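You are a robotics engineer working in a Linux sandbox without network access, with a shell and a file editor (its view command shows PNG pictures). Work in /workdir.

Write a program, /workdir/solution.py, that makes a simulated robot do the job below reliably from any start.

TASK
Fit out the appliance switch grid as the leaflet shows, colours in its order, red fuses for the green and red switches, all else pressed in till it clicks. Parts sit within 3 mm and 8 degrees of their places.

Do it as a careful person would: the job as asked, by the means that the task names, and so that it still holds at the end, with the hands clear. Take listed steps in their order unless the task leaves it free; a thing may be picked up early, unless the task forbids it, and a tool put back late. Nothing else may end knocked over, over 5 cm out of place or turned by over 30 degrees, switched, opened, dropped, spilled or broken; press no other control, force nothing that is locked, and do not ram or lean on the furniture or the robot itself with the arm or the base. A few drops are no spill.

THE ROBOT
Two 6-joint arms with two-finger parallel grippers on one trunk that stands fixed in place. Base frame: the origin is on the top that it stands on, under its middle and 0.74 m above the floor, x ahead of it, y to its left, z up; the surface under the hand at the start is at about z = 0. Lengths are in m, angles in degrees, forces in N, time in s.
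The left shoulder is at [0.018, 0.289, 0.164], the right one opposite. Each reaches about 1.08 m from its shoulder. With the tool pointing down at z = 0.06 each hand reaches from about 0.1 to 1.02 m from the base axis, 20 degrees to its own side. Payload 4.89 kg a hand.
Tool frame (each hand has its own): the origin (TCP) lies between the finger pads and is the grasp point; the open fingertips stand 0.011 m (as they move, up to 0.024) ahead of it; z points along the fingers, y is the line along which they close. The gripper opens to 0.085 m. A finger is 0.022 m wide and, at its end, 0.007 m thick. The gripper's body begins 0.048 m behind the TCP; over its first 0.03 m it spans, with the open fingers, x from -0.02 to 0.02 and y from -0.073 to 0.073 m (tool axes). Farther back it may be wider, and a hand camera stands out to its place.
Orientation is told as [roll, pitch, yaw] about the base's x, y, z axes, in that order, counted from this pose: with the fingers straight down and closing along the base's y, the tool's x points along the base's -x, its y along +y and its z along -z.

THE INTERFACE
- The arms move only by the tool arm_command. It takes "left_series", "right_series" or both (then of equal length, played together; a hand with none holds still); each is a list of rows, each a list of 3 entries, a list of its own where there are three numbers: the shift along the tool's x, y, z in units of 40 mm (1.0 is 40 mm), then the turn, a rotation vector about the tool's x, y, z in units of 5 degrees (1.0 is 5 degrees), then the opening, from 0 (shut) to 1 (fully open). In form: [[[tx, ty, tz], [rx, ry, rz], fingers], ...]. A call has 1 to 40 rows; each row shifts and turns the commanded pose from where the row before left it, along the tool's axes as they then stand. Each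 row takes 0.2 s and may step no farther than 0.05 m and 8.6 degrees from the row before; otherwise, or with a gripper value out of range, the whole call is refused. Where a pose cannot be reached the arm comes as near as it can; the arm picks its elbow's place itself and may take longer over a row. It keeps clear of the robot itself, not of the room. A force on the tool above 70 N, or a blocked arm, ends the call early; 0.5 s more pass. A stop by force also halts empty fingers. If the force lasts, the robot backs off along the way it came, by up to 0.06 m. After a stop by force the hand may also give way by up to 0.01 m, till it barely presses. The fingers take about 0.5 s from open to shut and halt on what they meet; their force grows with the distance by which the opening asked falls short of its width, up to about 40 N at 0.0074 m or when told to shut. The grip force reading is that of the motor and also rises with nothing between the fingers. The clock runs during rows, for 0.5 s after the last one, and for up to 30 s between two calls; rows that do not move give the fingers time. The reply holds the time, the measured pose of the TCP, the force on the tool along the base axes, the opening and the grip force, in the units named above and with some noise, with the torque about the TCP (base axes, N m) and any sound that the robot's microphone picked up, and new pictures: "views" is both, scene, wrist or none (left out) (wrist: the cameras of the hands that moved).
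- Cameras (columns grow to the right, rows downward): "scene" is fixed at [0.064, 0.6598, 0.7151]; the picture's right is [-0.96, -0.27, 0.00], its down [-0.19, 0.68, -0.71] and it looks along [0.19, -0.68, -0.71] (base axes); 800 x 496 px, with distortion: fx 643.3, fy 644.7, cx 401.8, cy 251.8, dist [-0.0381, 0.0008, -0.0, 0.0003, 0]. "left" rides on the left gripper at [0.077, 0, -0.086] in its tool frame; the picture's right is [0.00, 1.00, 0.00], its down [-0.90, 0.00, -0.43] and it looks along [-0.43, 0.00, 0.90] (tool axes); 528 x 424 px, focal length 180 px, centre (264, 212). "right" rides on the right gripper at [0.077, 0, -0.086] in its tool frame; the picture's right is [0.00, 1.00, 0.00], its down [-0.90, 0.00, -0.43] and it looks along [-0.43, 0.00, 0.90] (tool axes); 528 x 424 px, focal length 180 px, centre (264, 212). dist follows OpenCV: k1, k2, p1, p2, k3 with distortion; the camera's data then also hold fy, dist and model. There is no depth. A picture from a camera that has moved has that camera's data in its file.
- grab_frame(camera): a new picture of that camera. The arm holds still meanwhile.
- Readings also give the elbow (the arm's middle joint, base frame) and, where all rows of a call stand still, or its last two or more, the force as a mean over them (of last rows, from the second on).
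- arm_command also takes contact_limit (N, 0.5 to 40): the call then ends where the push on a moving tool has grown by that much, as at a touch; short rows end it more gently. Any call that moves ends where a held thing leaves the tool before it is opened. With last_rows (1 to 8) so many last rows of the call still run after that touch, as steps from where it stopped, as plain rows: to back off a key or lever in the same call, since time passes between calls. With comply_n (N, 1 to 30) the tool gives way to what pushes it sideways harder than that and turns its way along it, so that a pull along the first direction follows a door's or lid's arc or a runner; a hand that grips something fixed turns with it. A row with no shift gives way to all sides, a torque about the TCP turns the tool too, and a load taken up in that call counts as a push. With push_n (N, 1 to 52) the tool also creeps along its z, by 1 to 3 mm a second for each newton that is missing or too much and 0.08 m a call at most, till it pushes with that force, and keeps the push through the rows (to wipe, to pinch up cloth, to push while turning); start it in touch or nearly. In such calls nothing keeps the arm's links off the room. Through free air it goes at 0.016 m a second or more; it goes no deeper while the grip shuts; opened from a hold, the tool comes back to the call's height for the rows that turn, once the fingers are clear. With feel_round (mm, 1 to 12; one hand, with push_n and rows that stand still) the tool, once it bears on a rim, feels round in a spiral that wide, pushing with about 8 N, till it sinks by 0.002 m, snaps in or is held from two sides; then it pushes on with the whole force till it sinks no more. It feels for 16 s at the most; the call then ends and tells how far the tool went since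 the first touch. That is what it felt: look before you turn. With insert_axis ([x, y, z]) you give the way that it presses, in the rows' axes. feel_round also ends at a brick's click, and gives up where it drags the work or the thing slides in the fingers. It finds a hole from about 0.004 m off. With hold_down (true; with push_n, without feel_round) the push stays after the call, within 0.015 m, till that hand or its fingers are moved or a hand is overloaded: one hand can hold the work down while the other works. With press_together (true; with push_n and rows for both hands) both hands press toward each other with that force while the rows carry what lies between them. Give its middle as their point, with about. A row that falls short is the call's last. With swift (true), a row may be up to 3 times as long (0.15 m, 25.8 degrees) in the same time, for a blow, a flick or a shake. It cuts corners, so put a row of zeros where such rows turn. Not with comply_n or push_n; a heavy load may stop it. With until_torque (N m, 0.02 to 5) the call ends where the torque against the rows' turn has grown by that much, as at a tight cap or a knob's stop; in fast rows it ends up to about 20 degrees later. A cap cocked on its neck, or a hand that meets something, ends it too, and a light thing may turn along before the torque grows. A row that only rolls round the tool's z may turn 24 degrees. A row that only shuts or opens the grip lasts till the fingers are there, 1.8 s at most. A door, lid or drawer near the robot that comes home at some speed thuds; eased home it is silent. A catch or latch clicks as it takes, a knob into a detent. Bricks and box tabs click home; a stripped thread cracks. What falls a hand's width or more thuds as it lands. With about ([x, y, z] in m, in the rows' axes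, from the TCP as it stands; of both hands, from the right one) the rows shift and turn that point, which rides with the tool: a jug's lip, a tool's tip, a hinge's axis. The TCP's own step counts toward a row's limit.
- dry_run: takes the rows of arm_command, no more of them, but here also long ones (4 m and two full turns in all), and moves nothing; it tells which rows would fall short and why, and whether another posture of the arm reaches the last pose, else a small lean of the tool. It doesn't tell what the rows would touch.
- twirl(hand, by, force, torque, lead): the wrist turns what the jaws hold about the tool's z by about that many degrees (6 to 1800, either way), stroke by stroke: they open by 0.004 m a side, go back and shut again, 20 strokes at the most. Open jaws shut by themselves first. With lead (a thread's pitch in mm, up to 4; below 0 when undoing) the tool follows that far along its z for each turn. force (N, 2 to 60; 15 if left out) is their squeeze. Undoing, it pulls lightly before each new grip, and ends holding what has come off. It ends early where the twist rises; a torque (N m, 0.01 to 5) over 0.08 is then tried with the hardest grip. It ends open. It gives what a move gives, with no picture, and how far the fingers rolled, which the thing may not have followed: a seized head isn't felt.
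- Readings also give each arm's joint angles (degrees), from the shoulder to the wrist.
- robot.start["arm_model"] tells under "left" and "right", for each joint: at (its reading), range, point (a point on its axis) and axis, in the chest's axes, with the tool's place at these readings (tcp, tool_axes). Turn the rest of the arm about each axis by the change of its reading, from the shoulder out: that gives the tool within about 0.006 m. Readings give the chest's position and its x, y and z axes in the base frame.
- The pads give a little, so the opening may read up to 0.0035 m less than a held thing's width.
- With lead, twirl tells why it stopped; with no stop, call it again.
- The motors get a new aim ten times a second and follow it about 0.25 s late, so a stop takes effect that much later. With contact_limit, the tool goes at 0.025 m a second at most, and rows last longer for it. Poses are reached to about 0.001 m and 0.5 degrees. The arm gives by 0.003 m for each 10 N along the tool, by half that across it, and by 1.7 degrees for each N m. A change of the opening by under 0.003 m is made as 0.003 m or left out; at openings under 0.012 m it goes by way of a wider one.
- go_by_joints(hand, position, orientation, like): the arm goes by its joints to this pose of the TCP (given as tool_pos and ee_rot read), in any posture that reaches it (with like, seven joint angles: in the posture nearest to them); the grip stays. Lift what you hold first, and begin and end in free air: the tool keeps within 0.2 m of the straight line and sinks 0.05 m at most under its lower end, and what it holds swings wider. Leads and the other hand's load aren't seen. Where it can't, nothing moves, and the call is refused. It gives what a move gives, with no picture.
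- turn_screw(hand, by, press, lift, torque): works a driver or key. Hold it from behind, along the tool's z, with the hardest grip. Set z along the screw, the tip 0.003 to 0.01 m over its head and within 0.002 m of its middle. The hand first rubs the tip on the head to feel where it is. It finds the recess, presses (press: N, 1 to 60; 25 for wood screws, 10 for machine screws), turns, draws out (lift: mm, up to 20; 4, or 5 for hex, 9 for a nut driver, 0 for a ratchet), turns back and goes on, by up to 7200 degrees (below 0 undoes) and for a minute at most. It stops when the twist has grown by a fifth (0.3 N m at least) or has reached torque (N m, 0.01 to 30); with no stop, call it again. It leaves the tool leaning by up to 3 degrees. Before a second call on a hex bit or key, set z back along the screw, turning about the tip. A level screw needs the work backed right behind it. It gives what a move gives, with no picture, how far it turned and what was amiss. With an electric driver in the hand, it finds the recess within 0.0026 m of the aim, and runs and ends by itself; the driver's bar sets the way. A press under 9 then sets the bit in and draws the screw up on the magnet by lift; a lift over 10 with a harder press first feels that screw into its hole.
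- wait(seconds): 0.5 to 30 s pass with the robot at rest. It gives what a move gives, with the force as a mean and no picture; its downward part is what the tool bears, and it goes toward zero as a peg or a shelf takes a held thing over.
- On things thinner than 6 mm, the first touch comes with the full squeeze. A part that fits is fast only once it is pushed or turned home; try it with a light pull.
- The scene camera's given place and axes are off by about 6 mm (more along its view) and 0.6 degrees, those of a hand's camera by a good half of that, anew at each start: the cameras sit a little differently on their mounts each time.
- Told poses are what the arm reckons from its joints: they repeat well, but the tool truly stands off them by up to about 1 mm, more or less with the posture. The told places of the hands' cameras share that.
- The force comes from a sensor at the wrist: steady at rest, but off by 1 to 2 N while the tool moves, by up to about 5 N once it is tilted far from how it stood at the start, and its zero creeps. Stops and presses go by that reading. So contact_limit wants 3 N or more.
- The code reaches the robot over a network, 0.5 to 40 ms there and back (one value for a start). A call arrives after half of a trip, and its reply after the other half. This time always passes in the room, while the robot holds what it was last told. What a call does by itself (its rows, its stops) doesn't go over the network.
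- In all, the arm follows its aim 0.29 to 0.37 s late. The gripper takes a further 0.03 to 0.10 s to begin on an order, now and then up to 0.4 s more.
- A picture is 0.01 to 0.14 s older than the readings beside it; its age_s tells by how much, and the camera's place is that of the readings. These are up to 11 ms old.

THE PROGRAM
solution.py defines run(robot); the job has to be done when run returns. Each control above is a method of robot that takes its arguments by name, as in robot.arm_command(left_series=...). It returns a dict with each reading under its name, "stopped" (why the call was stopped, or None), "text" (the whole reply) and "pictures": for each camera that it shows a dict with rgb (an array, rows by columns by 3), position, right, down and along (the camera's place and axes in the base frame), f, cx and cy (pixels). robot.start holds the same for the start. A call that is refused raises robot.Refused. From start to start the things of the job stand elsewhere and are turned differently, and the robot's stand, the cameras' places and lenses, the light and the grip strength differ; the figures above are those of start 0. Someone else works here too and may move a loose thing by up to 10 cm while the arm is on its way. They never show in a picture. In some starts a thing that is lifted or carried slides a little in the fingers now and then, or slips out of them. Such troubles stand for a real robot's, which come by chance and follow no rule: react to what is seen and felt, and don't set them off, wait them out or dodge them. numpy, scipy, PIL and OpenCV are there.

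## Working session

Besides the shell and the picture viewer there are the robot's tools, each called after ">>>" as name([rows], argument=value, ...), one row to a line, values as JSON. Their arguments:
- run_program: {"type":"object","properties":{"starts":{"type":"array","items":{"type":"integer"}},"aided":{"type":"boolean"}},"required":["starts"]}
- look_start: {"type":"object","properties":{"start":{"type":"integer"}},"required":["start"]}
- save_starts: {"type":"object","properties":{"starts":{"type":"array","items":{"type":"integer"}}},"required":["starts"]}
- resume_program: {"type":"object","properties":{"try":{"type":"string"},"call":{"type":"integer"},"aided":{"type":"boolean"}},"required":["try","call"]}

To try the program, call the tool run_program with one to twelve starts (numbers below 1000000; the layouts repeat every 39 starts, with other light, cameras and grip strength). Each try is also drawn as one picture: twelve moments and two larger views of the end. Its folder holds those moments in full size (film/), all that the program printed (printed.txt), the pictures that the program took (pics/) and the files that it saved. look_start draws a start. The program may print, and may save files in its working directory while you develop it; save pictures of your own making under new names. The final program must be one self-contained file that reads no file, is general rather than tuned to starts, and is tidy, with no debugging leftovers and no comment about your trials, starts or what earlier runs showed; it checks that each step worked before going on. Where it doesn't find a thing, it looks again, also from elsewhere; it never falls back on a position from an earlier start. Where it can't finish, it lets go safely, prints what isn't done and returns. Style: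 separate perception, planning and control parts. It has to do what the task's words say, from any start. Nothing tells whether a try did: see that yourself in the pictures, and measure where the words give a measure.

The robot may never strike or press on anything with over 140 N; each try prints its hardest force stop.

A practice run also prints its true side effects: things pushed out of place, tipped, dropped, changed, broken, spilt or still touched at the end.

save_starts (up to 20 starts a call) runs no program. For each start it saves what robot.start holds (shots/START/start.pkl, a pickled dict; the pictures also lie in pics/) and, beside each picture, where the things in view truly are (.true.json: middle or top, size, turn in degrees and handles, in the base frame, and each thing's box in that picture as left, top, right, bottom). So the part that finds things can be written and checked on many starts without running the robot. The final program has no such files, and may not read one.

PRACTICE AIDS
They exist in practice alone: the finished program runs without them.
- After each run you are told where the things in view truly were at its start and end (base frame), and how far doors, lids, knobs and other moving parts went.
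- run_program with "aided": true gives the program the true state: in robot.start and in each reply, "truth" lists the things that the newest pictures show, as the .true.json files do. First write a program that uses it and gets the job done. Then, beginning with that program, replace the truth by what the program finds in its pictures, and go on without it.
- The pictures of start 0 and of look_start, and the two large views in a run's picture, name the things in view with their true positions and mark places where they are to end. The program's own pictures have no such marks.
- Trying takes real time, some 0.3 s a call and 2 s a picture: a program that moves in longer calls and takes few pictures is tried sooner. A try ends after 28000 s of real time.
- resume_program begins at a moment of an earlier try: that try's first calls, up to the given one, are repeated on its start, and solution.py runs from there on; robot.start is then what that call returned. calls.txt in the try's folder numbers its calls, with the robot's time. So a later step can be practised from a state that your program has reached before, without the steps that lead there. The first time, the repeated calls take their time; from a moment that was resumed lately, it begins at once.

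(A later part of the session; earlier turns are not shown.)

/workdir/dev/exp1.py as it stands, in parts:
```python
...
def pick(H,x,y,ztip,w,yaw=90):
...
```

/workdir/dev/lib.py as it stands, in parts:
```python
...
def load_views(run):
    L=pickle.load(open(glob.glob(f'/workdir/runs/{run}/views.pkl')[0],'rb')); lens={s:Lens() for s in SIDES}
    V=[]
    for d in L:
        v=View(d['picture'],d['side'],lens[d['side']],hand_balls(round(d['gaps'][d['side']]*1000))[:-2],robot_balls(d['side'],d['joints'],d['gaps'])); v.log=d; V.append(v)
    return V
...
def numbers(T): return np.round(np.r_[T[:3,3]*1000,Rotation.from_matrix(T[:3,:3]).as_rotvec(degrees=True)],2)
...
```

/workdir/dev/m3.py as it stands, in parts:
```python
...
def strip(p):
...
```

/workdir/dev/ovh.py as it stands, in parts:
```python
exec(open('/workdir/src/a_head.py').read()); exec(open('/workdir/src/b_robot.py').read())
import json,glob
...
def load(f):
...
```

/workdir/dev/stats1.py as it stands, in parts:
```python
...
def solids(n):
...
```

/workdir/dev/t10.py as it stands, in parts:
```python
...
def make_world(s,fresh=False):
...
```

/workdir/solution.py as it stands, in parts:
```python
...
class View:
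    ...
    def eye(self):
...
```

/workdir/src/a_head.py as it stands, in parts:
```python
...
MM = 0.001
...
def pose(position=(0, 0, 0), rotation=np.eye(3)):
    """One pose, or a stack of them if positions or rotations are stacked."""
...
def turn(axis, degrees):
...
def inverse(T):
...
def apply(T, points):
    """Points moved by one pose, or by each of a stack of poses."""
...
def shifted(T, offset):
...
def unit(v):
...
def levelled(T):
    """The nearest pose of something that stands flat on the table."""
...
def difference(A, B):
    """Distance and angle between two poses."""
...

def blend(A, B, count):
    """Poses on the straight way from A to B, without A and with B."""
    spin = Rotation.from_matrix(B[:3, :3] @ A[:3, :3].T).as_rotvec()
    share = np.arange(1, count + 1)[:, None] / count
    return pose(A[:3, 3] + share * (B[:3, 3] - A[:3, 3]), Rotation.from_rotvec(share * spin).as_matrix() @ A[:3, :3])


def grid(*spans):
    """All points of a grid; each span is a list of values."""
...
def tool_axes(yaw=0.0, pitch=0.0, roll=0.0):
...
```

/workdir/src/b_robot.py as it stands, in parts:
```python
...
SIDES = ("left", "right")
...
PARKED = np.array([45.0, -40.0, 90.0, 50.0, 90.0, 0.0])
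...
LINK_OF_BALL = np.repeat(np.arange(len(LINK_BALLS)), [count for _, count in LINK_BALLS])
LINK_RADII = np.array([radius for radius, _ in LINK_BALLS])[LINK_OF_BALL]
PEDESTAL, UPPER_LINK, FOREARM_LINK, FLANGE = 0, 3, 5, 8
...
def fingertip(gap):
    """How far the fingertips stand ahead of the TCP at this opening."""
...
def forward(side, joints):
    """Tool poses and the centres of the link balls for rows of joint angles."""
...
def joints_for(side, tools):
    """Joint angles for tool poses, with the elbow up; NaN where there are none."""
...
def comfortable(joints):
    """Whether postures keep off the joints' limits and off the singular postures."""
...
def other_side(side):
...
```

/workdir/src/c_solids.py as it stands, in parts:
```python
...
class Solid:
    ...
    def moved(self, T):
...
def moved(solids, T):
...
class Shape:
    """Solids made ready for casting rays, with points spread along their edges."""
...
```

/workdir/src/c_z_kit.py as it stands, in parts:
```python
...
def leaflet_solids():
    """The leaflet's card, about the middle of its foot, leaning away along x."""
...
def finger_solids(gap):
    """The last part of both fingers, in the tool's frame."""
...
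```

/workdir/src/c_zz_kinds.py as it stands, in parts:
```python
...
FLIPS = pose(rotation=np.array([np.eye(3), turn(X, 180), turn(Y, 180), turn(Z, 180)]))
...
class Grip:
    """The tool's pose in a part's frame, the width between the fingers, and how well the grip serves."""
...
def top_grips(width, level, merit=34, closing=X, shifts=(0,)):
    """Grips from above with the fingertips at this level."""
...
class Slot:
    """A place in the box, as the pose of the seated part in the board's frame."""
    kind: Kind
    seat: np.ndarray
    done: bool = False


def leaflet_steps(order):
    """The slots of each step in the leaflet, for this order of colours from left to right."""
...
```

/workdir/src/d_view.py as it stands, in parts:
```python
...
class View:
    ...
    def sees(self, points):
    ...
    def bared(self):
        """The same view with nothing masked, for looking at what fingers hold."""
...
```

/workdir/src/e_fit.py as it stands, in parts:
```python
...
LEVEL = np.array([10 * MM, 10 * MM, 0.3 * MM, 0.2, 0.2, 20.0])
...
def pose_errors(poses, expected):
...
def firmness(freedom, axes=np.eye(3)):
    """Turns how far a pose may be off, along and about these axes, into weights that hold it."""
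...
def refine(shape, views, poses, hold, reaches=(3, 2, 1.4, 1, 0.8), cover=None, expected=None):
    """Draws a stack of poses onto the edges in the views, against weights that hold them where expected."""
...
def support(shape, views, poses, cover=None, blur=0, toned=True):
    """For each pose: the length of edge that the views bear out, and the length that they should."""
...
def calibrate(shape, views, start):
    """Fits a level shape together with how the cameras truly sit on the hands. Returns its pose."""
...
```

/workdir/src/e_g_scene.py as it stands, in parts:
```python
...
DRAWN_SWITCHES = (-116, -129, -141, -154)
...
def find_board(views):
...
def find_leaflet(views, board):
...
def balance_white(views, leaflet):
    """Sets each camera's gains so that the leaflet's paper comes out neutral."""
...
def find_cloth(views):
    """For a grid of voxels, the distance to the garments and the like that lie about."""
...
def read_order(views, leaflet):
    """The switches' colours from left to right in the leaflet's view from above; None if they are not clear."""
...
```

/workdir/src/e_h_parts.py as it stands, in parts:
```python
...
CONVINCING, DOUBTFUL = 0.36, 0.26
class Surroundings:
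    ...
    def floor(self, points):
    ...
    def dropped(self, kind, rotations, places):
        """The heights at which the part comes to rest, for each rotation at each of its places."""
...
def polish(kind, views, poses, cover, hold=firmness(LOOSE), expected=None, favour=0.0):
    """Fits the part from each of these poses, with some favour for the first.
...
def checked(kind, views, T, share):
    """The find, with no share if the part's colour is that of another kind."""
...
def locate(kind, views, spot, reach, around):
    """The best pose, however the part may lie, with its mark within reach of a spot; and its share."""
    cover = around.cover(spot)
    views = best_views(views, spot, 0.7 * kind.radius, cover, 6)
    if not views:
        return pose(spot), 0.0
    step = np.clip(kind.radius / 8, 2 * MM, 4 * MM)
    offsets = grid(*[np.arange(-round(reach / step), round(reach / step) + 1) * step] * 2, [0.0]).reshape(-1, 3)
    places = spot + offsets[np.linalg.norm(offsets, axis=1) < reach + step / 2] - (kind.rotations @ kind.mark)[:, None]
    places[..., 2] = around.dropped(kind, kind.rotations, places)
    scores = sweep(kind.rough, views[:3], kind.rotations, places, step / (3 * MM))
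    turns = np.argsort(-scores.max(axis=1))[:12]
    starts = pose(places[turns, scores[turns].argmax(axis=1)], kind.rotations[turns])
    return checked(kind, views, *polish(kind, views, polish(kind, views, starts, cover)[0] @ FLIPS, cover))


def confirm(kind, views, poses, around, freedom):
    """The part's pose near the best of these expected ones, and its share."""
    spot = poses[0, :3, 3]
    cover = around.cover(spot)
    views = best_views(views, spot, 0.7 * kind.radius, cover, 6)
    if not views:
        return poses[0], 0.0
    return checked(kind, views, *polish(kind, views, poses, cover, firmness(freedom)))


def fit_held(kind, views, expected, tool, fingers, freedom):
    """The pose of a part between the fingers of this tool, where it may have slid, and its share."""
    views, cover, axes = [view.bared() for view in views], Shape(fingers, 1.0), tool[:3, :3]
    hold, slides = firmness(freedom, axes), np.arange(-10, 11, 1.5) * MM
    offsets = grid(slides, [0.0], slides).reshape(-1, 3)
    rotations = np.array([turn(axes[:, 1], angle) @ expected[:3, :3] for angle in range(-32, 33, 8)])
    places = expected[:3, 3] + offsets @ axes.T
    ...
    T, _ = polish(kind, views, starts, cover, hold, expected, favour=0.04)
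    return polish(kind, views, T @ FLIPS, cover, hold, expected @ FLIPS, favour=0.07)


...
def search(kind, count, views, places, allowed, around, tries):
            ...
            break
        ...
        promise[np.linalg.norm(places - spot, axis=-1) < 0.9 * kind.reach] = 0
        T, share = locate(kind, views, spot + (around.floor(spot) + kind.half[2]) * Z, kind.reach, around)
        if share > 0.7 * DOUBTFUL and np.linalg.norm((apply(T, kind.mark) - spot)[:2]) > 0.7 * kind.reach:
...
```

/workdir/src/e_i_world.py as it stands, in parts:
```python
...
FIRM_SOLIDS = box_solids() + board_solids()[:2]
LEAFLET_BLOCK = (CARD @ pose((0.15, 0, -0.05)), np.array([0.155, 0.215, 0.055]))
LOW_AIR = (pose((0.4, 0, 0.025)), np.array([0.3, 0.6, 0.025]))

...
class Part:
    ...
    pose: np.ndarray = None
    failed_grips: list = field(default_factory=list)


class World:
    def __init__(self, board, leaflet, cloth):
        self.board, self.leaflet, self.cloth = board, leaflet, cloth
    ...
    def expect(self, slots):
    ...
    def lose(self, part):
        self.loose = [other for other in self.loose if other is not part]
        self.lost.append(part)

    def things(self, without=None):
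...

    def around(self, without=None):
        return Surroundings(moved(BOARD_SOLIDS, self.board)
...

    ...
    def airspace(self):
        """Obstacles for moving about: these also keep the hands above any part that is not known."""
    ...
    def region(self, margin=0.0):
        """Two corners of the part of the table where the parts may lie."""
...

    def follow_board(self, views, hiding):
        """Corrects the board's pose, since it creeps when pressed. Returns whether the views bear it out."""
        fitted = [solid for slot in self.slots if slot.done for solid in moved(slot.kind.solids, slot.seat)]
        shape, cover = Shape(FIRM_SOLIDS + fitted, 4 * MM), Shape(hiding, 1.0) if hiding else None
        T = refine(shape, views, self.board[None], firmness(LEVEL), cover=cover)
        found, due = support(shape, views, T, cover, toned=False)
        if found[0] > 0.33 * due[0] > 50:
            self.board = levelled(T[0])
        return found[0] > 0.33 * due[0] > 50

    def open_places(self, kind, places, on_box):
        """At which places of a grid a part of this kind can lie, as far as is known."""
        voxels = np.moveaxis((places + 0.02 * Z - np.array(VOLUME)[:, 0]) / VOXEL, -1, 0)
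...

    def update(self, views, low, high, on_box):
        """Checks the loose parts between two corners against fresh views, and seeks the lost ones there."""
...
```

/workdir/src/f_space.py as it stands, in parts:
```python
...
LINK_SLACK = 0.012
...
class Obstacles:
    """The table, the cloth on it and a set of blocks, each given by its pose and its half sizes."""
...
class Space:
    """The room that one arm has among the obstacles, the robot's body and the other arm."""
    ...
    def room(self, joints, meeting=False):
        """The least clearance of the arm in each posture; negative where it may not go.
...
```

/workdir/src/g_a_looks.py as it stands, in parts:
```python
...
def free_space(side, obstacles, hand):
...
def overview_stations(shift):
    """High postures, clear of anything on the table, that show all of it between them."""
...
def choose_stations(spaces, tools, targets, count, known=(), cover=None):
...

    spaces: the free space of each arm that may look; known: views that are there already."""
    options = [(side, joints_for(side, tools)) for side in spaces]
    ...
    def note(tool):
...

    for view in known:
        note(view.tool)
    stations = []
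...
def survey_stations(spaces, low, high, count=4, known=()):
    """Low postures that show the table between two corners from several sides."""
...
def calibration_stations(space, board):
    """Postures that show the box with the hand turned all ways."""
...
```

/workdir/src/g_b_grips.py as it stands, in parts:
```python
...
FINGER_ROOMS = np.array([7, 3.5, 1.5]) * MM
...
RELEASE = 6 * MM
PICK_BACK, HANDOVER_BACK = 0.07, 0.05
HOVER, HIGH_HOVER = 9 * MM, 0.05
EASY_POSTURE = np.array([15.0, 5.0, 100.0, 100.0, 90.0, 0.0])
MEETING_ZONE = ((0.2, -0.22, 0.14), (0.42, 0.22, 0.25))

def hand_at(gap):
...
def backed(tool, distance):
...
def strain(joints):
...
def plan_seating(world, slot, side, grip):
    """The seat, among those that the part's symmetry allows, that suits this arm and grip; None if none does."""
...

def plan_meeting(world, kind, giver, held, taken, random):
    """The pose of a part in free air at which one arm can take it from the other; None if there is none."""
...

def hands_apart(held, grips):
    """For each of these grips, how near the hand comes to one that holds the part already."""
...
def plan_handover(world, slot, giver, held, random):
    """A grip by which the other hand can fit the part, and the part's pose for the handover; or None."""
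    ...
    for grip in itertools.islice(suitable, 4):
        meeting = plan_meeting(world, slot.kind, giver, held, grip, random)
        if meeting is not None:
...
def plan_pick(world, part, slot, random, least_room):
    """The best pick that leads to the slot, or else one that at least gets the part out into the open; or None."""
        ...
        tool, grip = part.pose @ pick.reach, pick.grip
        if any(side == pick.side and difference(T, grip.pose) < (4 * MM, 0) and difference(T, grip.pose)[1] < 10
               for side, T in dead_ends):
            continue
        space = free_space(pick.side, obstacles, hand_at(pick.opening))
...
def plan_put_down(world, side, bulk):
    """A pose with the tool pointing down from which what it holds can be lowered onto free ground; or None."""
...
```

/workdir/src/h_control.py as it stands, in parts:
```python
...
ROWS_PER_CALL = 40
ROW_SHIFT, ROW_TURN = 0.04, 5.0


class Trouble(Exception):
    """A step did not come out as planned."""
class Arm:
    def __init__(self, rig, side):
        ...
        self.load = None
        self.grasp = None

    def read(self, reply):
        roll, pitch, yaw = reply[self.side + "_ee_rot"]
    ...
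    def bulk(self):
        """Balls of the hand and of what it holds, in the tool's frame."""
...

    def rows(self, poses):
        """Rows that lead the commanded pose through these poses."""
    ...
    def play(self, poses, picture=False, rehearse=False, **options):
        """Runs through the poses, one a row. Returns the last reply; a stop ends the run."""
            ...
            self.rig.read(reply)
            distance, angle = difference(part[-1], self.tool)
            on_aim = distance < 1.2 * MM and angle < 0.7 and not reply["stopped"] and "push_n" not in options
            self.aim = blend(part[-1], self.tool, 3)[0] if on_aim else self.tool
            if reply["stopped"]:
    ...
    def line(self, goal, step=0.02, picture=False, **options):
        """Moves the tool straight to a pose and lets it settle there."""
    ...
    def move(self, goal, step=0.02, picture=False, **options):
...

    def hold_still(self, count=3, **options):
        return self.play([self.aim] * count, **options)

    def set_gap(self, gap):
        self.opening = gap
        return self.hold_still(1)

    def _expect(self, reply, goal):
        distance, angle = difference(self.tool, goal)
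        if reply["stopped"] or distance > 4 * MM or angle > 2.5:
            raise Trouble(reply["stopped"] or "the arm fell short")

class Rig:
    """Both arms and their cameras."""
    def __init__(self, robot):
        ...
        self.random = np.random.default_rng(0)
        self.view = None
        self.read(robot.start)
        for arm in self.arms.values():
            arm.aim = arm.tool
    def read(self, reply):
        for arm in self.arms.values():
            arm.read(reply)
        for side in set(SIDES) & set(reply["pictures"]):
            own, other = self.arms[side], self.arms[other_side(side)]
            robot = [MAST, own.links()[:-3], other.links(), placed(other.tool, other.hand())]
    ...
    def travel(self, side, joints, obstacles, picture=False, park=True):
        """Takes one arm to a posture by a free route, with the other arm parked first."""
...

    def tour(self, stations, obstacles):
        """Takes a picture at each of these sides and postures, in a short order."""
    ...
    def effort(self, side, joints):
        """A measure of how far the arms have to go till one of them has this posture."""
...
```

```bash
cd /workdir && python - <<'E'
def sub(p,*pairs):
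    s=open(p).read()
    for a,b in pairs:
        assert s.count(a)==1,(p,a,s.count(a))
        s=s.replace(a,b)
    open(p,'w').write(s)
def between(p,a,b,new):
    s=open(p).read(); i=s.index(a); j=s.index(b,i+1) if b else len(s); open(p,'w').write(s[:i]+new+s[j:])

between('src/g_b_grips.py','def plan_meeting','def hands_apart','''def plan_meeting(world, giver, held, taken, random):
    """The pose of a part in free air at which one arm can take it from the other; None if there is none."""
    taker, count, obstacles = other_side(giver), 30000, world.airspace()
    poses = pose(random.uniform(*MEETING_ZONE, (count, 3)), Rotation.random(count, random).as_matrix())
    giving, taking = hand_at(held.width + 2 * RELEASE), hand_at(taken.width + 2 * FINGER_ROOMS[0])
    ways = [(giver, held.pose), (taker, taken.pose), (giver, backed(held.pose, HANDOVER_BACK)),
            (taker, backed(taken.pose, HANDOVER_BACK))]
    joints = np.array([joints_for(side, poses @ grip) for side, grip in ways])
    able = np.flatnonzero(np.all([comfortable(postures) for postures in joints], axis=0))
    for (side, _), postures in zip(ways[2:], joints[2:]):
        flanges = forward(side, postures[able])[1][:, LINK_OF_BALL > FOREARM_LINK][:, ::2]
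        able = able[obstacles.distance(flanges, LINK_RADII[-1]) > LINK_SLACK + MEETING_ROOM]
    over_box = np.abs(apply(inverse(world.board), poses[:, :3, 3])[:, :2]).max(axis=1) < 0.11
    costs = strain(joints[0]) + strain(joints[1]) + 300 * poses[:, 2, 3] + 25 * over_box
    for index in able[np.argsort(costs[able])[:60]]:
        give, take, give_back, take_back = joints[:, index]
        spaces = Space(giver, giving, obstacles, take, taking), Space(taker, taking, obstacles, give, giving)
        if all(space.room(back)[0] > MEETING_ROOM and space.room(near, meeting=True)[0] > MEETING_ROOM
               for space, near, back in zip(spaces, (give, take), (give_back, take_back))):
            return poses[index]
    return None


''')
sub('src/g_b_grips.py',("plan_meeting(world, slot.kind, giver, held, grip, random)","plan_meeting(world, giver, held, grip, random)"),
 ("MEETING_ZONE = ((0.2, -0.22, 0.14), (0.42, 0.22, 0.25))","MEETING_ZONE, MEETING_ROOM = ((0.2, -0.22, 0.14), (0.42, 0.22, 0.28)), 0.01\nDRAG = 0.016"),
 ('''        if any(side == pick.side and difference(T, grip.pose) < (4 * MM, 0) and difference(T, grip.pose)[1] < 10
               for side, T in dead_ends):
''','''        if any(side == pick.side and near(T, grip.pose, 4 * MM, 10) for side, T in dead_ends):
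'''),
 ("space.room(near, meeting=True)[0] > MEETING_ROOM\n               for space, near, back","space.room(close, meeting=True)[0] > MEETING_ROOM\n               for space, close, back"))
open('src/g_b_grips.py','a').write('''

def plan_drag(world, part):
    """For a part that is hemmed in: an arm, the pose of its shut fingers on top, and a shift that frees it; or None."""
    around, skin = world.around(part), apply(part.pose, part.kind.skin)
    halo = skin[:, None] + grid(*[[-DRAG, 0, DRAG]] * 2, [0]).reshape(-1, 3)

    def hindrance(shift):
        way = skin + np.linspace(0.2, 1, 5)[:, None, None] * shift
        blocked, crowded = around.floor(way) > way[..., 2] + 2 * MM, around.floor(halo + shift) > part.pose[2, 3]
        return 20 * blocked.mean() + crowded.mean()

    shift = min((DRAG * turn(Z, angle) @ X for angle in range(0, 360, 30)), key=hindrance)
    place = np.append(part.pose[:2, 3], skin[:, 2].max() + fingertip(0))
    tools, options = pose(place, np.array([tool_axes(yaw) for yaw in range(0, 360, 30)])), []
    for side in SIDES:
        space = free_space(side, world.obstacles(part), hand_at(0))
        rooms = np.min([space.room(joints_for(side, shifted(tools, way))) for way in (0, shift, PICK_BACK * Z)], axis=0)
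        options += [(cost, side, tool) for cost, tool, room in zip(strain(joints_for(side, tools)), tools, rooms)
                    if room > 0]
    return (*min(options, key=lambda option: option[0])[1:], shift) if options else None
''')
sub('src/a_head.py',('def blend(A, B, count):','''def near(A, B, distance, angle):
    return bool(np.all(np.less(difference(A, B), (distance, angle))))


def most_like(poses, T):
    """Of a stack of poses, the one that is turned most like T."""
    return poses[(poses[:, :3, :3] * T[:3, :3]).sum(axis=(1, 2)).argmax()]


def blend(A, B, count):'''))
sub('src/e_h_parts.py',("    return polish(kind, views, T @ FLIPS, cover, hold, expected @ FLIPS, favour=0.07)",
"""    T, share = polish(kind, views, T @ FLIPS, cover, hold, expected @ FLIPS, favour=0.07)
    return most_like(T @ kind.handling.symmetries, expected), share"""),
('def fit_held(','''def settled(kind, T, around):
    """The pose of a round part, whose tilt is hard to see, as it would rest if it is nearly upright or flat."""
    axis = T[:3, 2]
    level = Z * np.sign(axis[2]) if abs(axis[2]) > 0.7 else unit(axis * (1, 1, 0))
    if not kind.solids[0].round or axis @ level < math.cos(math.radians(10)):
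        return T
    T = pose(T[:3, 3], Rotation.from_rotvec(np.cross(axis, level)).as_matrix() @ T[:3, :3])
    rise = around.dropped(kind, T[None, :3, :3], T[None, None, :3, 3])[0, 0] - T[2, 3]
    return shifted(T, rise * Z) if abs(rise) < 3 * MM else T


def fit_held('''),
('''    T, share = locate(kind, views, spot + ''','''    T, share = locate(kind, views, spot + '''),
("    return checked(kind, views, *polish(kind, views, polish(kind, views, starts, cover)[0] @ FLIPS, cover))",
"""    T, share = polish(kind, views, polish(kind, views, starts, cover)[0] @ FLIPS, cover)
    return checked(kind, views, settled(kind, T, around), share)"""),
("    return checked(kind, views, *polish(kind, views, poses, cover, firmness(freedom)))",
"""    T, share = polish(kind, views, poses, cover, firmness(freedom))
    return checked(kind, views, settled(kind, T, around), share)"""))

between('src/e_i_world.py','    def follow_board','    def open_places','''    def follow_board(self, views, hiding):
        """The board's pose as these views show it, past the hiding solids; it creeps when it is pressed."""
        fitted = [solid for slot in self.slots if slot.done for solid in moved(slot.kind.solids, slot.seat)]
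        shape, cover = Shape(FIRM_SOLIDS + fitted, 4 * MM), Shape(hiding, 1.0) if hiding else None
        T = refine(shape, views, self.board[None], firmness(BOARD_PLAY), cover=cover)
        found, due = support(shape, views, T, cover, toned=False)
        if not found[0] > 0.3 * due[0] > 50:
            return self.board
        self.board = levelled(T[0])
        return T[0]

''')
sub('src/e_i_world.py',("LOW_AIR = (","BOARD_PLAY = np.array([2 * MM, 2 * MM, 0.6 * MM, 0.15, 0.15, 1.0])\nLOW_AIR = ("),
("    failed_grips: list = field(default_factory=list)\n","    failed_grips: list = field(default_factory=list)\n    failed_presses: int = 0\n    losses: int = 0\n    sought: bool = False\n"),
("""        self.loose = [other for other in self.loose if other is not part]
        self.lost.append(part)
""","""        self.take(part)
        self.lost.append(part)
        part.losses, part.sought = part.losses + 1, False

    def take(self, part):
        self.loose = [other for other in self.loose if other is not part]
"""))
sub('src/c_zz_kinds.py',("    done: bool = False\n","    done: bool = False\n    attempts: int = 0\n"))

sub('src/h_control.py',
("        self.grasp = None\n","        self.grasp = None\n        self.width = None\n"),
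("    def rows(self, poses):",'''    def grip(self):
        return Grip(inverse(self.grasp), self.width)

    def holds(self, width):
        """Whether the shut fingers have halted on something of this width."""
        return -3.8 * MM < self.gap - width < 1.5 * MM

    def rows(self, poses):'''),
("""            distance, angle = difference(part[-1], self.tool)
            on_aim = distance < 1.2 * MM and angle < 0.7 and not reply["stopped"] and "push_n" not in options
""","""            on_aim = near(part[-1], self.tool, 1.2 * MM, 0.7) and not reply["stopped"] and "push_n" not in options
"""),
("    def hold_still(self, count=3, **options):\n        return self.play([self.aim] * count, **options)\n",
'''    def feel(self, goal, slow=0.012):
        """Moves straight to a pose, slowly at the last, and stops at a touch. Returns the distance that is left."""
        distance = difference(self.aim, goal)[0]
        way = blend(self.aim, goal, max(1, round(distance / MM)))
        coarse = max(len(way) - round(slow / MM), 0)
        self.play([*way[4:coarse:5], *way[coarse + 1:-1:2], goal], contact_limit=TOUCH)
        return difference(self.tool, goal)[0]

    def push_down(self, force, rows=6, **options):
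        self.play([self.aim] * rows, push_n=force, insert_axis=list(-self.aim[2, :3]), **options)
'''),
("        self.opening = gap\n        return self.hold_still(1)\n","        self.opening = gap\n        self.play([self.aim])\n"),
("""        distance, angle = difference(self.tool, goal)
        if reply["stopped"] or distance > 4 * MM or angle > 2.5:
""","""        if reply["stopped"] or not near(self.tool, goal, 4 * MM, 2.5):
"""),
("ROW_SHIFT, ROW_TURN = 0.04, 5.0\n","ROW_SHIFT, ROW_TURN = 0.04, 5.0\nTOUCH = 8\n"),
("        self.view = None\n        self.read(robot.start)","        self.view = None\n        self.clicks = 0\n        self.read(robot.start)"),
("            arm.read(reply)\n","            arm.read(reply)\n        self.clicks += any(line.startswith(\"heard\") and \"snap\" in line for line in reply.get(\"text\", \"\").splitlines())\n"),
("    def tour(self, stations, obstacles):",'''    def go(self, arm, tool, obstacles, **options):
        joints = joints_for(arm.side, tool)
        if not comfortable(joints)[0]:
            raise Trouble("the place is out of reach")
        return self.travel(arm.side, joints[0], obstacles, **options)

    def tour(self, stations, obstacles):'''))
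E
cat > src/i_scout.py <<'E'
# ----------------------------------------------------------------------------
# Control: looking about
# ----------------------------------------------------------------------------

SAFE_HEIGHT = 0.38
UNSEEN = Obstacles([(pose((0.6, 0, 0.135)), (0.33, 0.9, 0.135))])
BOX_CORNERS = grid([-0.05, 0.05], [-0.05, 0.05], [0.05]).reshape(-1, 3)


def overlook(rig):
    """Finds the board, the leaflet and the clutter from high up. Returns the world and the views."""
    for arm in rig.arms.values():
        arm.move(shifted(arm.aim, (SAFE_HEIGHT - arm.aim[2, 3]) * Z))
    views = []
    for shift in ((0, 0, 0), (-0.04, -0.04, 0.03), (0.04, 0.04, 0.06)):
        views += rig.tour(overview_stations(np.array(shift)), UNSEEN)
        board, board_share = find_board(views)
        leaflet, leaflet_share = find_leaflet(views, board)
        if min(board_share, leaflet_share) > 0.33:
            balance_white(views, leaflet)
            return World(board, leaflet, find_cloth(views)), views
    raise Trouble("the box or the leaflet is not to be seen")


def looking_spaces(rig, world):
    return {side: free_space(side, world.airspace(), arm.bulk()) for side, arm in rig.arms.items()}


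def look_over(rig, world, low, high, count=4):
    """Fresh views of the table between two corners."""
    return rig.tour(survey_stations(looking_spaces(rig, world), low, high, count), world.airspace())


def survey(rig, world, overviews):
    """Looks closely at all the table, and fixes the cameras' mounts, the board and the leaflet. Returns the views."""
    spaces = looking_spaces(rig, world)
    stations = [station for space in spaces.values() for station in calibration_stations(space, world.board)]
    stations += survey_stations(spaces, *world.region(), known=[forward(*station)[0][0] for station in stations])
    views = rig.tour(stations, world.airspace())
    of_box = [view for view in overviews + views if view.sees(apply(world.board, BOX_CORNERS)).sum() >= 3
              and np.linalg.norm(view.eye - world.board[:3, 3]) < 0.45]
    world.board = levelled(calibrate(Shape(FIRM_SOLIDS, 5 * MM), of_box, world.board))
    card = Shape(leaflet_solids(), 8 * MM)
    world.leaflet = levelled(refine(card, overviews + views, world.leaflet[None], firmness(LEVEL))[0])
    world.cloth = find_cloth(overviews + views)
    return views


def read_leaflet(rig, world, views):
    """The order of the colours, from more views of the drawing if these do not tell."""
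    drawing = apply(world.leaflet, np.mean(DRAWN_SWITCHES) * MM * Y)[:2]
    for reach in (0.04, 0.06, 0.09):
        order = read_order(views, world.leaflet)
        if order is not None:
            return order
        views = look_over(rig, world, drawing - reach, drawing + reach / 2, 6)
    raise Trouble("the leaflet's colours cannot be read")


def seek(rig, world, part):
    """Looks for a lost part: where it was last, then all over the table, then beyond."""
    areas = [world.region(), world.region(0.15)]
    if part.pose is not None and part.losses < 3:
        areas.insert(0, np.clip([part.pose[:2, 3] - NEARBY, part.pose[:2, 3] + NEARBY], *world.region(0.15)))
    part.sought = True
    for low, high in areas:
        views = look_over(rig, world, low, high)
        if views:
            world.follow_board(views, [])
            world.update(views, low, high, on_box=part.pose is not None)
        if part not in world.lost:
            return
E
sed -i 's/^SAFE_HEIGHT = 0.38/SAFE_HEIGHT, NEARBY = 0.38, 0.13/' src/i_scout.py
python - <<'E'
p='/workdir/src/g_a_looks.py'; s=open(p).read()
s=s.replace("    for view in known:\n        note(view.tool)","    for tool in known:\n        note(tool)").replace("known: views that are there already","known: tool poses from which it is shown already")
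open(p,'w').write(s)
E
cat > src/j_skills.py <<'E'
# ----------------------------------------------------------------------------
# Control: taking, handing over and fitting a part
# ----------------------------------------------------------------------------

RESTING = np.array([2 * MM, 2 * MM, 0.4 * MM, 1.0, 1.0, 6.0])
HELD = np.array([1.2 * MM, 0.4 * MM, 2 * MM, 0.5, 3.0, 0.5])
HELD_BY_OTHER = np.array([1.2 * MM] * 3 + [1.0, 2.0, 1.0])
IN_SEAT = np.array([0.5 * MM, 0.5 * MM, 3 * MM, 2.0, 2.0, 2.0])
FAINT = 0.18
PRESS_FORCE = 50


class Hands:
    def __init__(self, rig, world):
        self.rig, self.world = rig, world

    def go(self, arm, tool, **options):
        return self.rig.go(arm, tool, self.world.airspace(), **options)

    def pick_up(self, pick):
        """Returns the arm, holding the part in free air."""
        arm, part, world = self.rig.arms[pick.side], pick.part, self.world
        arm.set_gap(pick.opening)
        view = self.go(arm, backed(part.pose @ pick.reach, PICK_BACK), picture=True)
        seen, share = confirm(part.kind, [view], part.pose[None], world.around(part), RESTING)
        if share < DOUBTFUL or not near(seen, part.pose, 4 * MM, 15):
            world.lose(part)
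            raise Trouble(f"the {part.kind.name} is not where it was")
        part.pose, tool = seen, seen @ pick.reach
        arm.line(backed(tool, PICK_BACK - 0.02))
        if not self._take_hold(arm, tool, pick.grip.width, pick.opening, PICK_BACK):
            part.failed_grips.append((arm.side, tool))
            world.lose(part)
            raise Trouble(f"the fingers did not get the {part.kind.name}")
        world.take(part)
        arm.load, arm.width, arm.grasp = part, pick.grip.width, grasp_after(arm.tool, tool, pick.grip)
        arm.move(shifted(arm.aim, PICK_BACK * Z), step=0.012, picture=True)
        self.measure_grasp(arm)
        return arm

    def _take_hold(self, arm, tool, width, opening, back):
        """Feels its way to a tool pose and shuts the fingers; backs off again unless they get this width."""
        if arm.feel(tool) < 3 * MM:
            arm.set_gap(0)
            if arm.holds(width):
                return True
            arm.set_gap(opening)
        arm.line(backed(tool, back))
        return False

    def measure_grasp(self, arm):
        """Finds in the newest picture how the part sits between the fingers."""
        if not arm.holds(arm.width):
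            raise Trouble(f"the {arm.load.kind.name} is out of the grip")
        seen, share = fit_held(arm.load.kind, [self.rig.view], arm.tool @ arm.grasp, arm.tool, arm.fingers(), HELD)
        if share > FAINT:
            arm.grasp = inverse(arm.tool) @ seen

    def hand_over(self, giver, slot):
        """Returns the other arm, holding the part by its top."""
        rig, taker, kind = self.rig, self.rig.arms[other_side(giver.side)], slot.kind
        for _ in range(2):
            plan = plan_handover(self.world, slot, giver.side, giver.grip(), rig.random)
            if plan is None:
                break
            grip, meeting = plan
            self.go(giver, meeting @ giver.grip().pose, picture=True)
            self.measure_grasp(giver)
            opening = grip.width + 2 * FINGER_ROOMS[0]
            taker.set_gap(opening)
            expected = giver.tool @ giver.grasp
            view = self.go(taker, backed(expected @ grip.pose, HANDOVER_BACK), picture=True, park=False)
            seen, share = fit_held(kind, [view], expected, giver.tool, giver.fingers(), HELD_BY_OTHER)
            if share > FAINT:
                giver.grasp = inverse(giver.tool) @ seen
            if hands_apart(giver.grip(), [grip])[0] < -MM:
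                continue
            tool = giver.tool @ giver.grasp @ grip.pose
            taker.line(backed(tool, HANDOVER_BACK - 0.015))
            if self._take_hold(taker, tool, grip.width, opening, HANDOVER_BACK):
                taker.load, taker.width, taker.grasp = giver.load, grip.width, grasp_after(taker.tool, tool, grip)
                giver.release(2 * RELEASE)
                giver.move(backed(giver.aim, HANDOVER_BACK))
                return taker
        raise Trouble(f"the other hand cannot take the {kind.name}")

    def insert(self, arm, slot):
        """Brings the part down into its slot, pushes it and lets go. Returns whether it clicked."""
        world, part, handling = self.world, arm.load, slot.kind.handling
        seat = plan_seating(world, slot, arm.side, arm.grip())
        if seat is None:
            raise Trouble(f"the {slot.kind.name} cannot go in by this grip")

        def tool_at(board, height):
            return shifted(board @ seat @ inverse(arm.grasp), height * Z)

        def height():
            return (arm.tool @ arm.grasp - board @ seat)[2, 3]

        self.go(arm, tool_at(world.board, handling.engage + HIGH_HOVER), picture=True)
        self.measure_grasp(arm)
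        clicks = self.rig.clicks
        for spiral in (3, 4, 6):
            if plan_seating(world, slot, arm.side, arm.grip()) is None:
                break
            arm.move(tool_at(world.board, handling.engage + HOVER), picture=True)
            self.measure_grasp(arm)
            board = world.follow_board([self.rig.view], moved(slot.kind.solids, arm.tool @ arm.grasp) + arm.fingers())
            arm.line(tool_at(board, handling.engage + HOVER / 2))
            arm.feel(tool_at(board, -MM), slow=HIGH_HOVER)
            if height() > handling.engage - 3.5 * MM:
                arm.push_down(10, feel_round=spiral)
            if arm.holds(arm.width) and height() < handling.engage - 3.5 * MM:
                if self.rig.clicks == clicks:
                    arm.push_down(handling.push)
                part.pose = board @ seat
                world.loose.append(part)
                arm.release(RELEASE)
                arm.move(shifted(arm.aim, 0.04 * Z), picture=True)
                return self.rig.clicks > clicks
            arm.move(tool_at(board, handling.engage + HOVER + 0.01))
        arm.move(shifted(arm.aim, 0.03 * Z))
        raise Trouble(f"the {slot.kind.name} does not find its way in")

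    def press_home(self, slot):
        """Presses the part in the slot with the fingertips. Returns whether it clicked or is all the way down."""
        world, (gap, level) = self.world, slot.kind.handling.press
        side, tool = plan_press(world, slot, self.rig.effort)
        arm, clicks = self.rig.arms[side], self.rig.clicks
        arm.set_gap(gap)
        if not near(arm.tool, tool, 0.05, 10):
            self.go(arm, shifted(tool, 0.05 * Z))
        arm.line(shifted(tool, 0.03 * Z))
        arm.feel(tool, slow=0.03)
        arm.push_down(PRESS_FORCE)
        down = (arm.tool - tool)[2, 3] < 0.8 * MM
        arm.move(shifted(tool, 0.04 * Z), picture=True)
        return down or self.rig.clicks > clicks

    def sits_in(self, slot, part):
        """Whether the newest picture shows the part at its seat."""
        world = self.world
        seat = world.follow_board([self.rig.view], moved(part.kind.solids, part.pose)) @ slot.seat
        seen, share = confirm(slot.kind, [self.rig.view.bared()], seat[None], world.around(part), IN_SEAT)
        return share > FAINT and near(seen, seat, 2.5 * MM, 8)

    def put_down(self, arm):
        """Sets what the arm holds on free ground."""
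        part, tool = arm.load, plan_put_down(self.world, arm.side, arm.bulk())
        if tool is None:
            raise Trouble("there is no free ground")
        self.go(arm, shifted(tool, 0.04 * Z))
        arm.feel(shifted(tool, -0.025 * Z), slow=0.03)
        part.pose = arm.tool @ arm.grasp
        arm.release(2 * RELEASE)
        self.world.lose(part)
        arm.move(shifted(arm.aim, PICK_BACK * Z))

    def drag_free(self, part):
        """Draws a part away from what hems it in, with the fingertips on its top."""
        plan = plan_drag(self.world, part)
        if plan is None:
            raise Trouble(f"the {part.kind.name} cannot be reached")
        side, tool, shift = plan
        arm = self.rig.arms[side]
        arm.set_gap(0)
        self.go(arm, shifted(tool, PICK_BACK * Z))
        self.world.lose(part)
        arm.feel(shifted(tool, -2 * MM * Z))
        arm.play(blend(arm.aim, shifted(arm.aim, shift), 8), push_n=6)
        part.pose = shifted(part.pose, shift)
        arm.move(shifted(arm.aim, PICK_BACK * Z))

    def empty(self):
        """Notes what has slipped from the hands, and puts down what has not."""
        for arm in self.rig.arms.values():
            if arm.load is not None and arm.gap < MM:
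                arm.load.pose = arm.tool @ arm.grasp
                self.world.lose(arm.load)
                arm.release(2 * RELEASE)
            elif arm.load is not None:
                self.put_down(arm)


def grasp_after(reached, planned, grip):
    """The part's pose in the tool's frame once the fingers have shut and centred it."""
    return shifted(inverse(grip.pose), (inverse(reached) @ planned)[:3, 3] * (1, 0, 1))
E
cat > src/k_job.py <<'E'
# ----------------------------------------------------------------------------
# The job
# ----------------------------------------------------------------------------

ATTEMPTS = 8


class Job:
    def __init__(self, robot):
        self.rig, self.setbacks = Rig(robot), (Trouble, robot.Refused)
        self.world = self.hands = None

    def prepare(self):
        """Looks over the table and the leaflet. Returns the slots of each step."""
        self.world, overviews = overlook(self.rig)
        self.hands = Hands(self.rig, self.world)
        views = survey(self.rig, self.world, overviews)
        steps = leaflet_steps(read_leaflet(self.rig, self.world, views))
        self.world.expect([slot for step in steps for slot in step])
        self.world.update(views, *self.world.region(), on_box=False)
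        return steps

    def do_step(self, slots):
        """Fills these slots, turning to another one whenever one gives trouble."""
        while not all(slot.done for slot in slots):
            slot = min((slot for slot in slots if not slot.done), key=lambda slot: slot.attempts)
            if slot.attempts == ATTEMPTS:
                raise Trouble(f"the {slot.kind.name} could not be fitted")
            slot.attempts += 1
            try:
                self.hands.empty()
                self.fill(slot, self.parts_for(slot))
            except self.setbacks as trouble:
                print(f"Trying again: {trouble}")

    def parts_for(self, slot):
        """The loose parts of the slot's kind, after looking for whatever is lost."""
        world = self.world
        for part in list(world.lost):
            needed = part.kind is slot.kind and not any(other.kind is slot.kind for other in world.loose)
            if part in world.lost and (needed or not part.sought):
                seek(self.rig, world, part)
        parts = [part for part in world.loose if part.kind is slot.kind]
        if not parts:
            raise Trouble(f"no {slot.kind.name} is to be seen")
        return parts

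    def fill(self, slot, parts):
        world, hands, handling = self.world, self.hands, slot.kind.handling
        part, clicked = next((part for part in parts if world.stands_in(slot, part)), None), False
        if part is None:
            arm = self.fetch(slot, [part for part in parts if not any(world.stands_in(s, part) for s in world.slots)]
                             or parts)
            part = arm.load
            clicked = hands.insert(arm, slot)
            if not hands.sits_in(slot, part) and handling.press is None:
                world.lose(part)
                raise Trouble(f"the {slot.kind.name} is not in its place")
        if handling.press is not None and not clicked and not hands.press_home(slot):
            part.failed_presses += 1
            world.lose(part)
            raise Trouble(f"the {slot.kind.name} does not click in")
        world.take(part)
        slot.done = True

    def fetch(self, slot, parts):
        """Returns an arm that holds one of these parts by a grip that can fit it."""
        world, random = self.world, self.rig.random
        picks = list(filter(None, (plan_pick(world, part, slot, random, 0.5 * MM) for part in parts)))
        if not picks:
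            self.hands.drag_free(parts[slot.attempts % len(parts)])
            raise Trouble(f"the {slot.kind.name} had to be drawn into the open")
        arm = self.hands.pick_up(max(picks, key=lambda pick: pick.merit))
        if plan_seating(world, slot, arm.side, arm.grip()) is None:
            return self.hands.hand_over(arm, slot)
        return arm

    def finish(self):
        """Lets go of anything that is held, takes the hands clear and tells what is not done."""
        if self.world is None:
            return print("Nothing is fitted.")
        for action in (self.hands.empty, *(functools.partial(self.park, side) for side in SIDES)):
            try:
                action()
            except self.setbacks as trouble:
                print(f"While clearing the hands: {trouble}")
        missing = [slot.kind.name for slot in self.world.slots if not slot.done]
        print("Not fitted: " + ", ".join(missing) if missing else "All is fitted." if self.world.slots else "Nothing is fitted.")

    def park(self, side):
        self.rig.travel(side, PARKED, self.world.airspace(), park=False)


def run(robot):
    job = Job(robot)
    try:
        for step in job.prepare():
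            job.do_step(step)
    except job.setbacks as trouble:
        print(f"Stopping: {trouble}")
    job.finish()
E
python - <<'E'
def sub(p,*pairs):
    s=open(p).read()
    for a,b in pairs:
        assert s.count(a)==1,(p,a,s.count(a))
        s=s.replace(a,b)
    open(p,'w').write(s)
sub('/workdir/src/h_control.py',("    def grip(self):",'''    def fingers(self):
        return moved(finger_solids(self.gap), self.tool)

    def grip(self):'''),("    def _expect(self, reply, goal):",'''    def release(self, room):
        self.load = None
        self.set_gap(max(self.gap, self.width) + room)

    def _expect(self, reply, goal):'''))
sub('/workdir/src/e_i_world.py',("    def around(self, without=None):",'''    def stands_in(self, slot, part):
        """Whether the part is in the slot, so that at most a press is wanting."""
        handling = slot.kind.handling
        if part.kind is not slot.kind or part.failed_presses > 1:
            return False
        seat = most_like(self.board @ slot.seat @ handling.symmetries, part.pose)
        rise = np.clip((part.pose - seat)[2, 3], 0, (handling.engage - 3 * MM) * (handling.press is not None))
        return near(part.pose, shifted(seat, rise * Z), 2.8 * MM, 12)

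    def around(self, without=None):'''))
sub('/workdir/src/g_b_grips.py',("def plan_meeting(",'''def plan_press(world, slot, effort):
    """The arm and the tool's pose that put the fingertips on the seated part, for the least effort."""
    gap, level = slot.kind.handling.press
    obstacles, options = world.obstacles(next((p for p in world.loose if world.stands_in(slot, p)), None)), []
    for side, grip in itertools.product(SIDES, top_grips(gap / MM, level / MM)):
        tool = world.board @ slot.seat @ grip.pose
        joints = joints_for(side, shifted(np.array([tool, tool]), np.outer([0.005, 0.05], Z)))
        if free_space(side, obstacles, hand_at(gap)).room(joints).min() > 0:
            options.append((effort(side, joints[1]), side, tool))
    return min(options, key=lambda option: option[0])[1:] if options else None


def plan_meeting('''))
sub('/workdir/src/j_skills.py',("""        world, (gap, level) = self.world, slot.kind.handling.press
        side, tool = plan_press(world, slot, self.rig.effort)
        arm, clicks = self.rig.arms[side], self.rig.clicks
        arm.set_gap(gap)
""","""        plan = plan_press(self.world, slot, self.rig.effort)
        if plan is None:
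            raise Trouble(f"there is no room to press the {slot.kind.name}")
        arm, tool, clicks = self.rig.arms[plan[0]], plan[1], self.rig.clicks
        arm.set_gap(slot.kind.handling.press[0])
"""))
E
cat > dev/log.py <<'E'
import pickle, time, traceback
_T0=time.time(); _LOG=open('log.txt','w',buffering=1); _S=dict(call=0,clock=0,pic=0); _VIEWS=[]; _EV=[]
def _log(*a): print(f"[{_S['call']} {_S['clock']:.0f}s {time.time()-_T0:.0f}r p{_S['pic']}]",*a,file=_LOG)
def _n(T): return ' '.join(f'{v:.1f}' for v in np.r_[T[:3,3]*1000,Rotation.from_matrix(T[:3,:3]).as_rotvec(degrees=True)])
def _d(A,B,axes=np.eye(3)):
    e=pose_errors(A,B); return ' '.join(f'{v:.1f}' for v in np.r_[e[:3]@axes*1000,np.degrees(e[3:]@axes)])
_COMMON=('clock','left_','right_','chest','stops so','picture','left joints','right joints')
_read=Rig.read
def _rd(self,reply):
    _read(self,reply); _S['clock']=reply.get('clock',0); _S['rig']=self
    for side in set(SIDES)&set(reply['pictures']):
        self.view.index=_S['pic']=len(_VIEWS); _VIEWS.append(dict(picture=reply['pictures'][side],side=side,joints={k:a.joints for k,a in self.arms.items()},gaps={k:a.gap for k,a in self.arms.items()},tool=self.arms[side].tool))
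    extra=[l[:170] for l in reply.get('text','').splitlines() if not l.startswith(_COMMON) and l.strip() and '.png' not in l]
    if extra and _S['call']: _log('   text:',' | '.join(extra))
Rig.read=_rd
def _wrap(owner,name,after,before=None):
    old=owner[name] if isinstance(owner,dict) else getattr(owner,name)
    def new(*a,**k):
        t=time.time(); b=before(*a,**k) if before else None
        r=old(*a,**k)
        try: after(r,b,time.time()-t,*a,**k)
        except Exception: _log('logger',traceback.format_exc()[-300:])
        return r
    if isinstance(owner,dict): owner[name]=new
    else: setattr(owner,name,new)
_G=globals(); _no=lambda *a,**k:None
def _idx(views): return [getattr(v,'index',-1) for v in views]
def _fh(r,b,t,kind,views,expected,tool,fingers,freedom):
    _log(f'  fit_held {kind.name} {r[1]:.2f} d',_d(r[0],expected,tool[:3,:3])); _EV.append(('held',kind.name,_idx(views),expected,tool,r[0],r[1]))
_wrap(_G,'fit_held',_fh)
def _cf(r,b,t,kind,views,poses,around,freedom):
    if len(views)==1: _log(f'  confirm {kind.name} {r[1]:.2f} d',_d(r[0],poses[0])); _EV.append(('confirm',kind.name,_idx(views),poses[0],None,r[0],r[1]))
_wrap(_G,'confirm',_cf)
def _fb(r,b,t,w,views,hiding): _log('  board d',_d(r,b),'(kept)' if r is b else ''); _EV.append(('board','',_idx(views),b,None,r,0))
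_wrap(World,'follow_board',_fb,lambda w,*a:w.board)
def _up(r,b,t,w,views,low,high,on_box):
    _log(f'update {len(views)} views {np.round(low,2)} {np.round(high,2)} {t:.0f}s lost',[p.kind.name for p in w.lost],'new',[(p.kind.name,_n(p.pose)) for p in w.loose if p in b and len(b)<10])
    _EV.append(('update','',_idx(views),low,high,[(p.kind.name,p.pose) for p in w.loose],dict(board=w.board,leaflet=w.leaflet,done=[s.done for s in w.slots]))); _S['world']=w
_wrap(World,'update',_up,lambda w,*a,**k:list(w.lost))
def _f(a): return ' '.join(f'{v:.0f}' for v in a.force)
_wrap(Arm,'feel',lambda r,b,t,a,goal,**k:_log('  feel left',_d(a.tool,goal),'F',_f(a)))
_wrap(Arm,'push_down',lambda r,b,t,a,force,**k:_log(f'  push {force} {k or ""} went',_d(a.tool,b),'F',_f(a),f'z {a.tool[2,3]*1000:.1f}'),lambda a,*r,**k:a.tool)
_wrap(Arm,'set_gap',lambda r,b,t,a,gap:_log(f'  shut {a.gap*1000:.1f} F',_f(a)) if gap==0 else None)
_wrap(Hands,'pick_up',_no,lambda h,p:_log(f'PICK {p.part.kind.name} {p.side} at',_n(p.part.pose),f'w {p.grip.width*1000:.1f} open {p.opening*1000:.1f} merit {p.merit:.0f} tilt {np.degrees(np.arccos(min(1,-(p.part.pose@p.reach)[2,2]))):.0f}'))
_wrap(Hands,'hand_over',_no,lambda h,a,s:_log('HANDOVER from',a.side))
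_wrap(Hands,'insert',lambda r,*a:_log('  clicked',r),lambda h,a,s:_log('INSERT',s.kind.name,a.side,_n(s.seat)[:16],'grasp',_n(a.grasp)))
_wrap(Hands,'press_home',lambda r,*a:_log('  pressed',r),lambda h,s:_log('PRESS'))
_wrap(Hands,'put_down',_no,lambda h,a:_log('PUTDOWN',a.side))
_wrap(Hands,'drag_free',_no,lambda h,p:_log('DRAG',_n(p.pose)))
_print=print
def print(*a,**k):
    if 'file' not in k: _log('!!',*a)
    if 'file' in k or not a[0].startswith('Trying'): _print(*a,**k)
_run=run
class _Robot:
    def __init__(s,r): s.r=r
    def __getattr__(s,name):
        f=getattr(s.r,name)
        if name in('arm_command','grab_frame','dry_run'):
            def g(**k): _S['call']+=1; return f(**k)
            return g
        return f
def run(robot):
    try: _run(_Robot(robot))
    except Exception: _log(traceback.format_exc()); _print(traceback.format_exc()[-500:])
    finally:
        w=_S.get('world')
        for v in _VIEWS: v['picture']=dict(v['picture'],rgb=cv2.imencode('.png',v['picture']['rgb'])[1])
        pickle.dump(_VIEWS,open('views.pkl','wb')); pickle.dump(dict(events=_EV,lenses={k:(l.mount,l.gains) for k,l in _S['rig'].lenses.items()},cloth=None if w is None else np.float32(w.cloth)),open('events.pkl','wb'))
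E
sed -i "s/^        v=View(d\['picture'\],d\['side'\]/        if d['picture']['rgb'].ndim<3: d['picture']['rgb']=cv2.imdecode(d['picture']['rgb'],1)\n&/" dev/lib.py
./build.sh dev/log.py && cd dev && timeout 500 python t20.py 94 104 && python - <<'E'
from t10 import *
W,V,order=make_world(79); p=[p for p in W.loose if 'strip' in p.kind.name][0]; r=plan_drag(W,p); print(r[0],numbers(r[1]),r[2])
for s in W.slots:
    if s.kind.handling.press: r=plan_press(W,s,lambda side,j:strain(j)); print(s.kind.name,r and r[0],end='; ')
v=V[20]; print(numbers(inverse(forward(v.side,v.log['joints'][v.side])[0][0])@v.tool))
E
```

```text
94 swi:l7m39>7(1s) swi:r7m38>7(1s) hol:r6m38>7(1s) hol:r6m38>7(1s) cap:l11m36>3(2s) cap:r3m11X(9s) 25s
104 swi:r5m35t12>7(1s) swi:l5m36t12>7(1s) swi:r7m38>7(1s) hol:r7m38>7(1s) hol:r7m39>7(1s) hol:l5m39t19>7(1s) cap:l10m36>3(2s) cap:r1m39t15L12(2s) str:r2m31>7(2s) 18s
left [477.44 142.3   39.15  46.59 173.87   0.  ] [0.016 0.    0.   ]
blue switch right; green switch right; yellow switch left; red switch left; fuse holder left; fuse holder left; fuse holder left; fuse holder right; cover plate right; cover plate left; fuse cap left; fuse cap left; fuse cap right; fuse cap right; name strip right; [ 1.01 -0.34 -0.37  0.03  0.17 -0.03]
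```

>>> run_program(starts=[92])

```text
start 92: the program ran to its end; ended at 569 s after 328 calls; force stops 0; side effects: tee pile was pushed out of place; picture: runs/017_start92/film.png
truly, at the start (base frame, m): blue fridge switch middle [0.245, 0.227, 0.034], turned -90.0 degrees; fuse holder middle [0.297, 0.146, 0.024], turned 13.0 degrees; fuse cap middle [0.458, 0.037, 0.021], turned -4.0 degrees; green hood switch middle [0.157, 0.124, 0.013], turned 72.0 degrees; fuse holder middle [0.308, 0.206, 0.024], turned 21.0 degrees; fuse cap middle [0.203, 0.123, 0.021], turned 89.0 degrees; yellow washer switch middle [0.245, 0.273, 0.034], turned -90.0 degrees; fuse holder middle [0.18, 0.192, 0.019], turned -115.0 degrees; fuse cap middle [0.286, -0.202, 0.021], turned 92.0 degrees; red hob switch middle [0.245, 0.181, 0.034], turned -90.0 degrees; fuse holder middle [0.344, 0.276, 0.024], turned -69.0 degrees; fuse cap middle [0.272, -0.244, 0.021], turned 71.0 degrees; cover plate middle [0.41, 0.21, 0.024], turned -90.0 degrees; cover plate middle [0.41, -0.19, 0.024], turned -90.0 degrees; name strip middle [0.42, 0.01, 0.025], turned -90.0 degrees; switch grid leaflet middle [0.626, -0.009, 0.133], turned -87.0 degrees
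truly, at the end (base frame, m): brown fuse middle [0.25, -0.262, 0.025], turned -83.0 degrees; red fuse middle [0.245, -0.22, 0.025], turned -83.0 degrees; brown fuse middle [0.255, -0.303, 0.025], turned -83.0 degrees; blue fridge switch middle [0.25, -0.036, 0.046], turned -113.0 degrees; fuse holder middle [0.24, 0.05, 0.024], turned 1.0 degrees; fuse cap middle [0.444, -0.043, 0.021], turned 3.0 degrees; green hood switch middle [0.239, -0.062, 0.046], turned -113.0 degrees; fuse holder middle [0.277, 0.108, 0.024], turned 27.0 degrees; fuse cap middle [0.181, 0.013, 0.021], turned 95.0 degrees; yellow washer switch middle [0.228, -0.088, 0.046], turned -112.0 degrees; fuse holder middle [0.138, 0.179, 0.012], turned -173.0 degrees; fuse cap middle [0.301, -0.301, 0.021], turned 99.0 degrees; red hob switch middle [0.217, -0.114, 0.046], turned -113.0 degrees; fuse holder middle [0.303, 0.18, 0.024], turned -62.0 degrees; fuse cap middle [0.291, -0.344, 0.021], turned 78.0 degrees; cover plate middle [0.376, 0.123, 0.024], turned -83.0 degrees
Stopping: the blue switch could not be fitted
Not fitted: blue switch, green switch, yellow switch, red switch, fuse holder, fuse holder, fuse holder, fuse holder, cover plate, cover plate, brown fuse, red fuse, brown fuse, red fuse, fuse cap, fuse cap, fuse cap, fuse cap, name strip
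```

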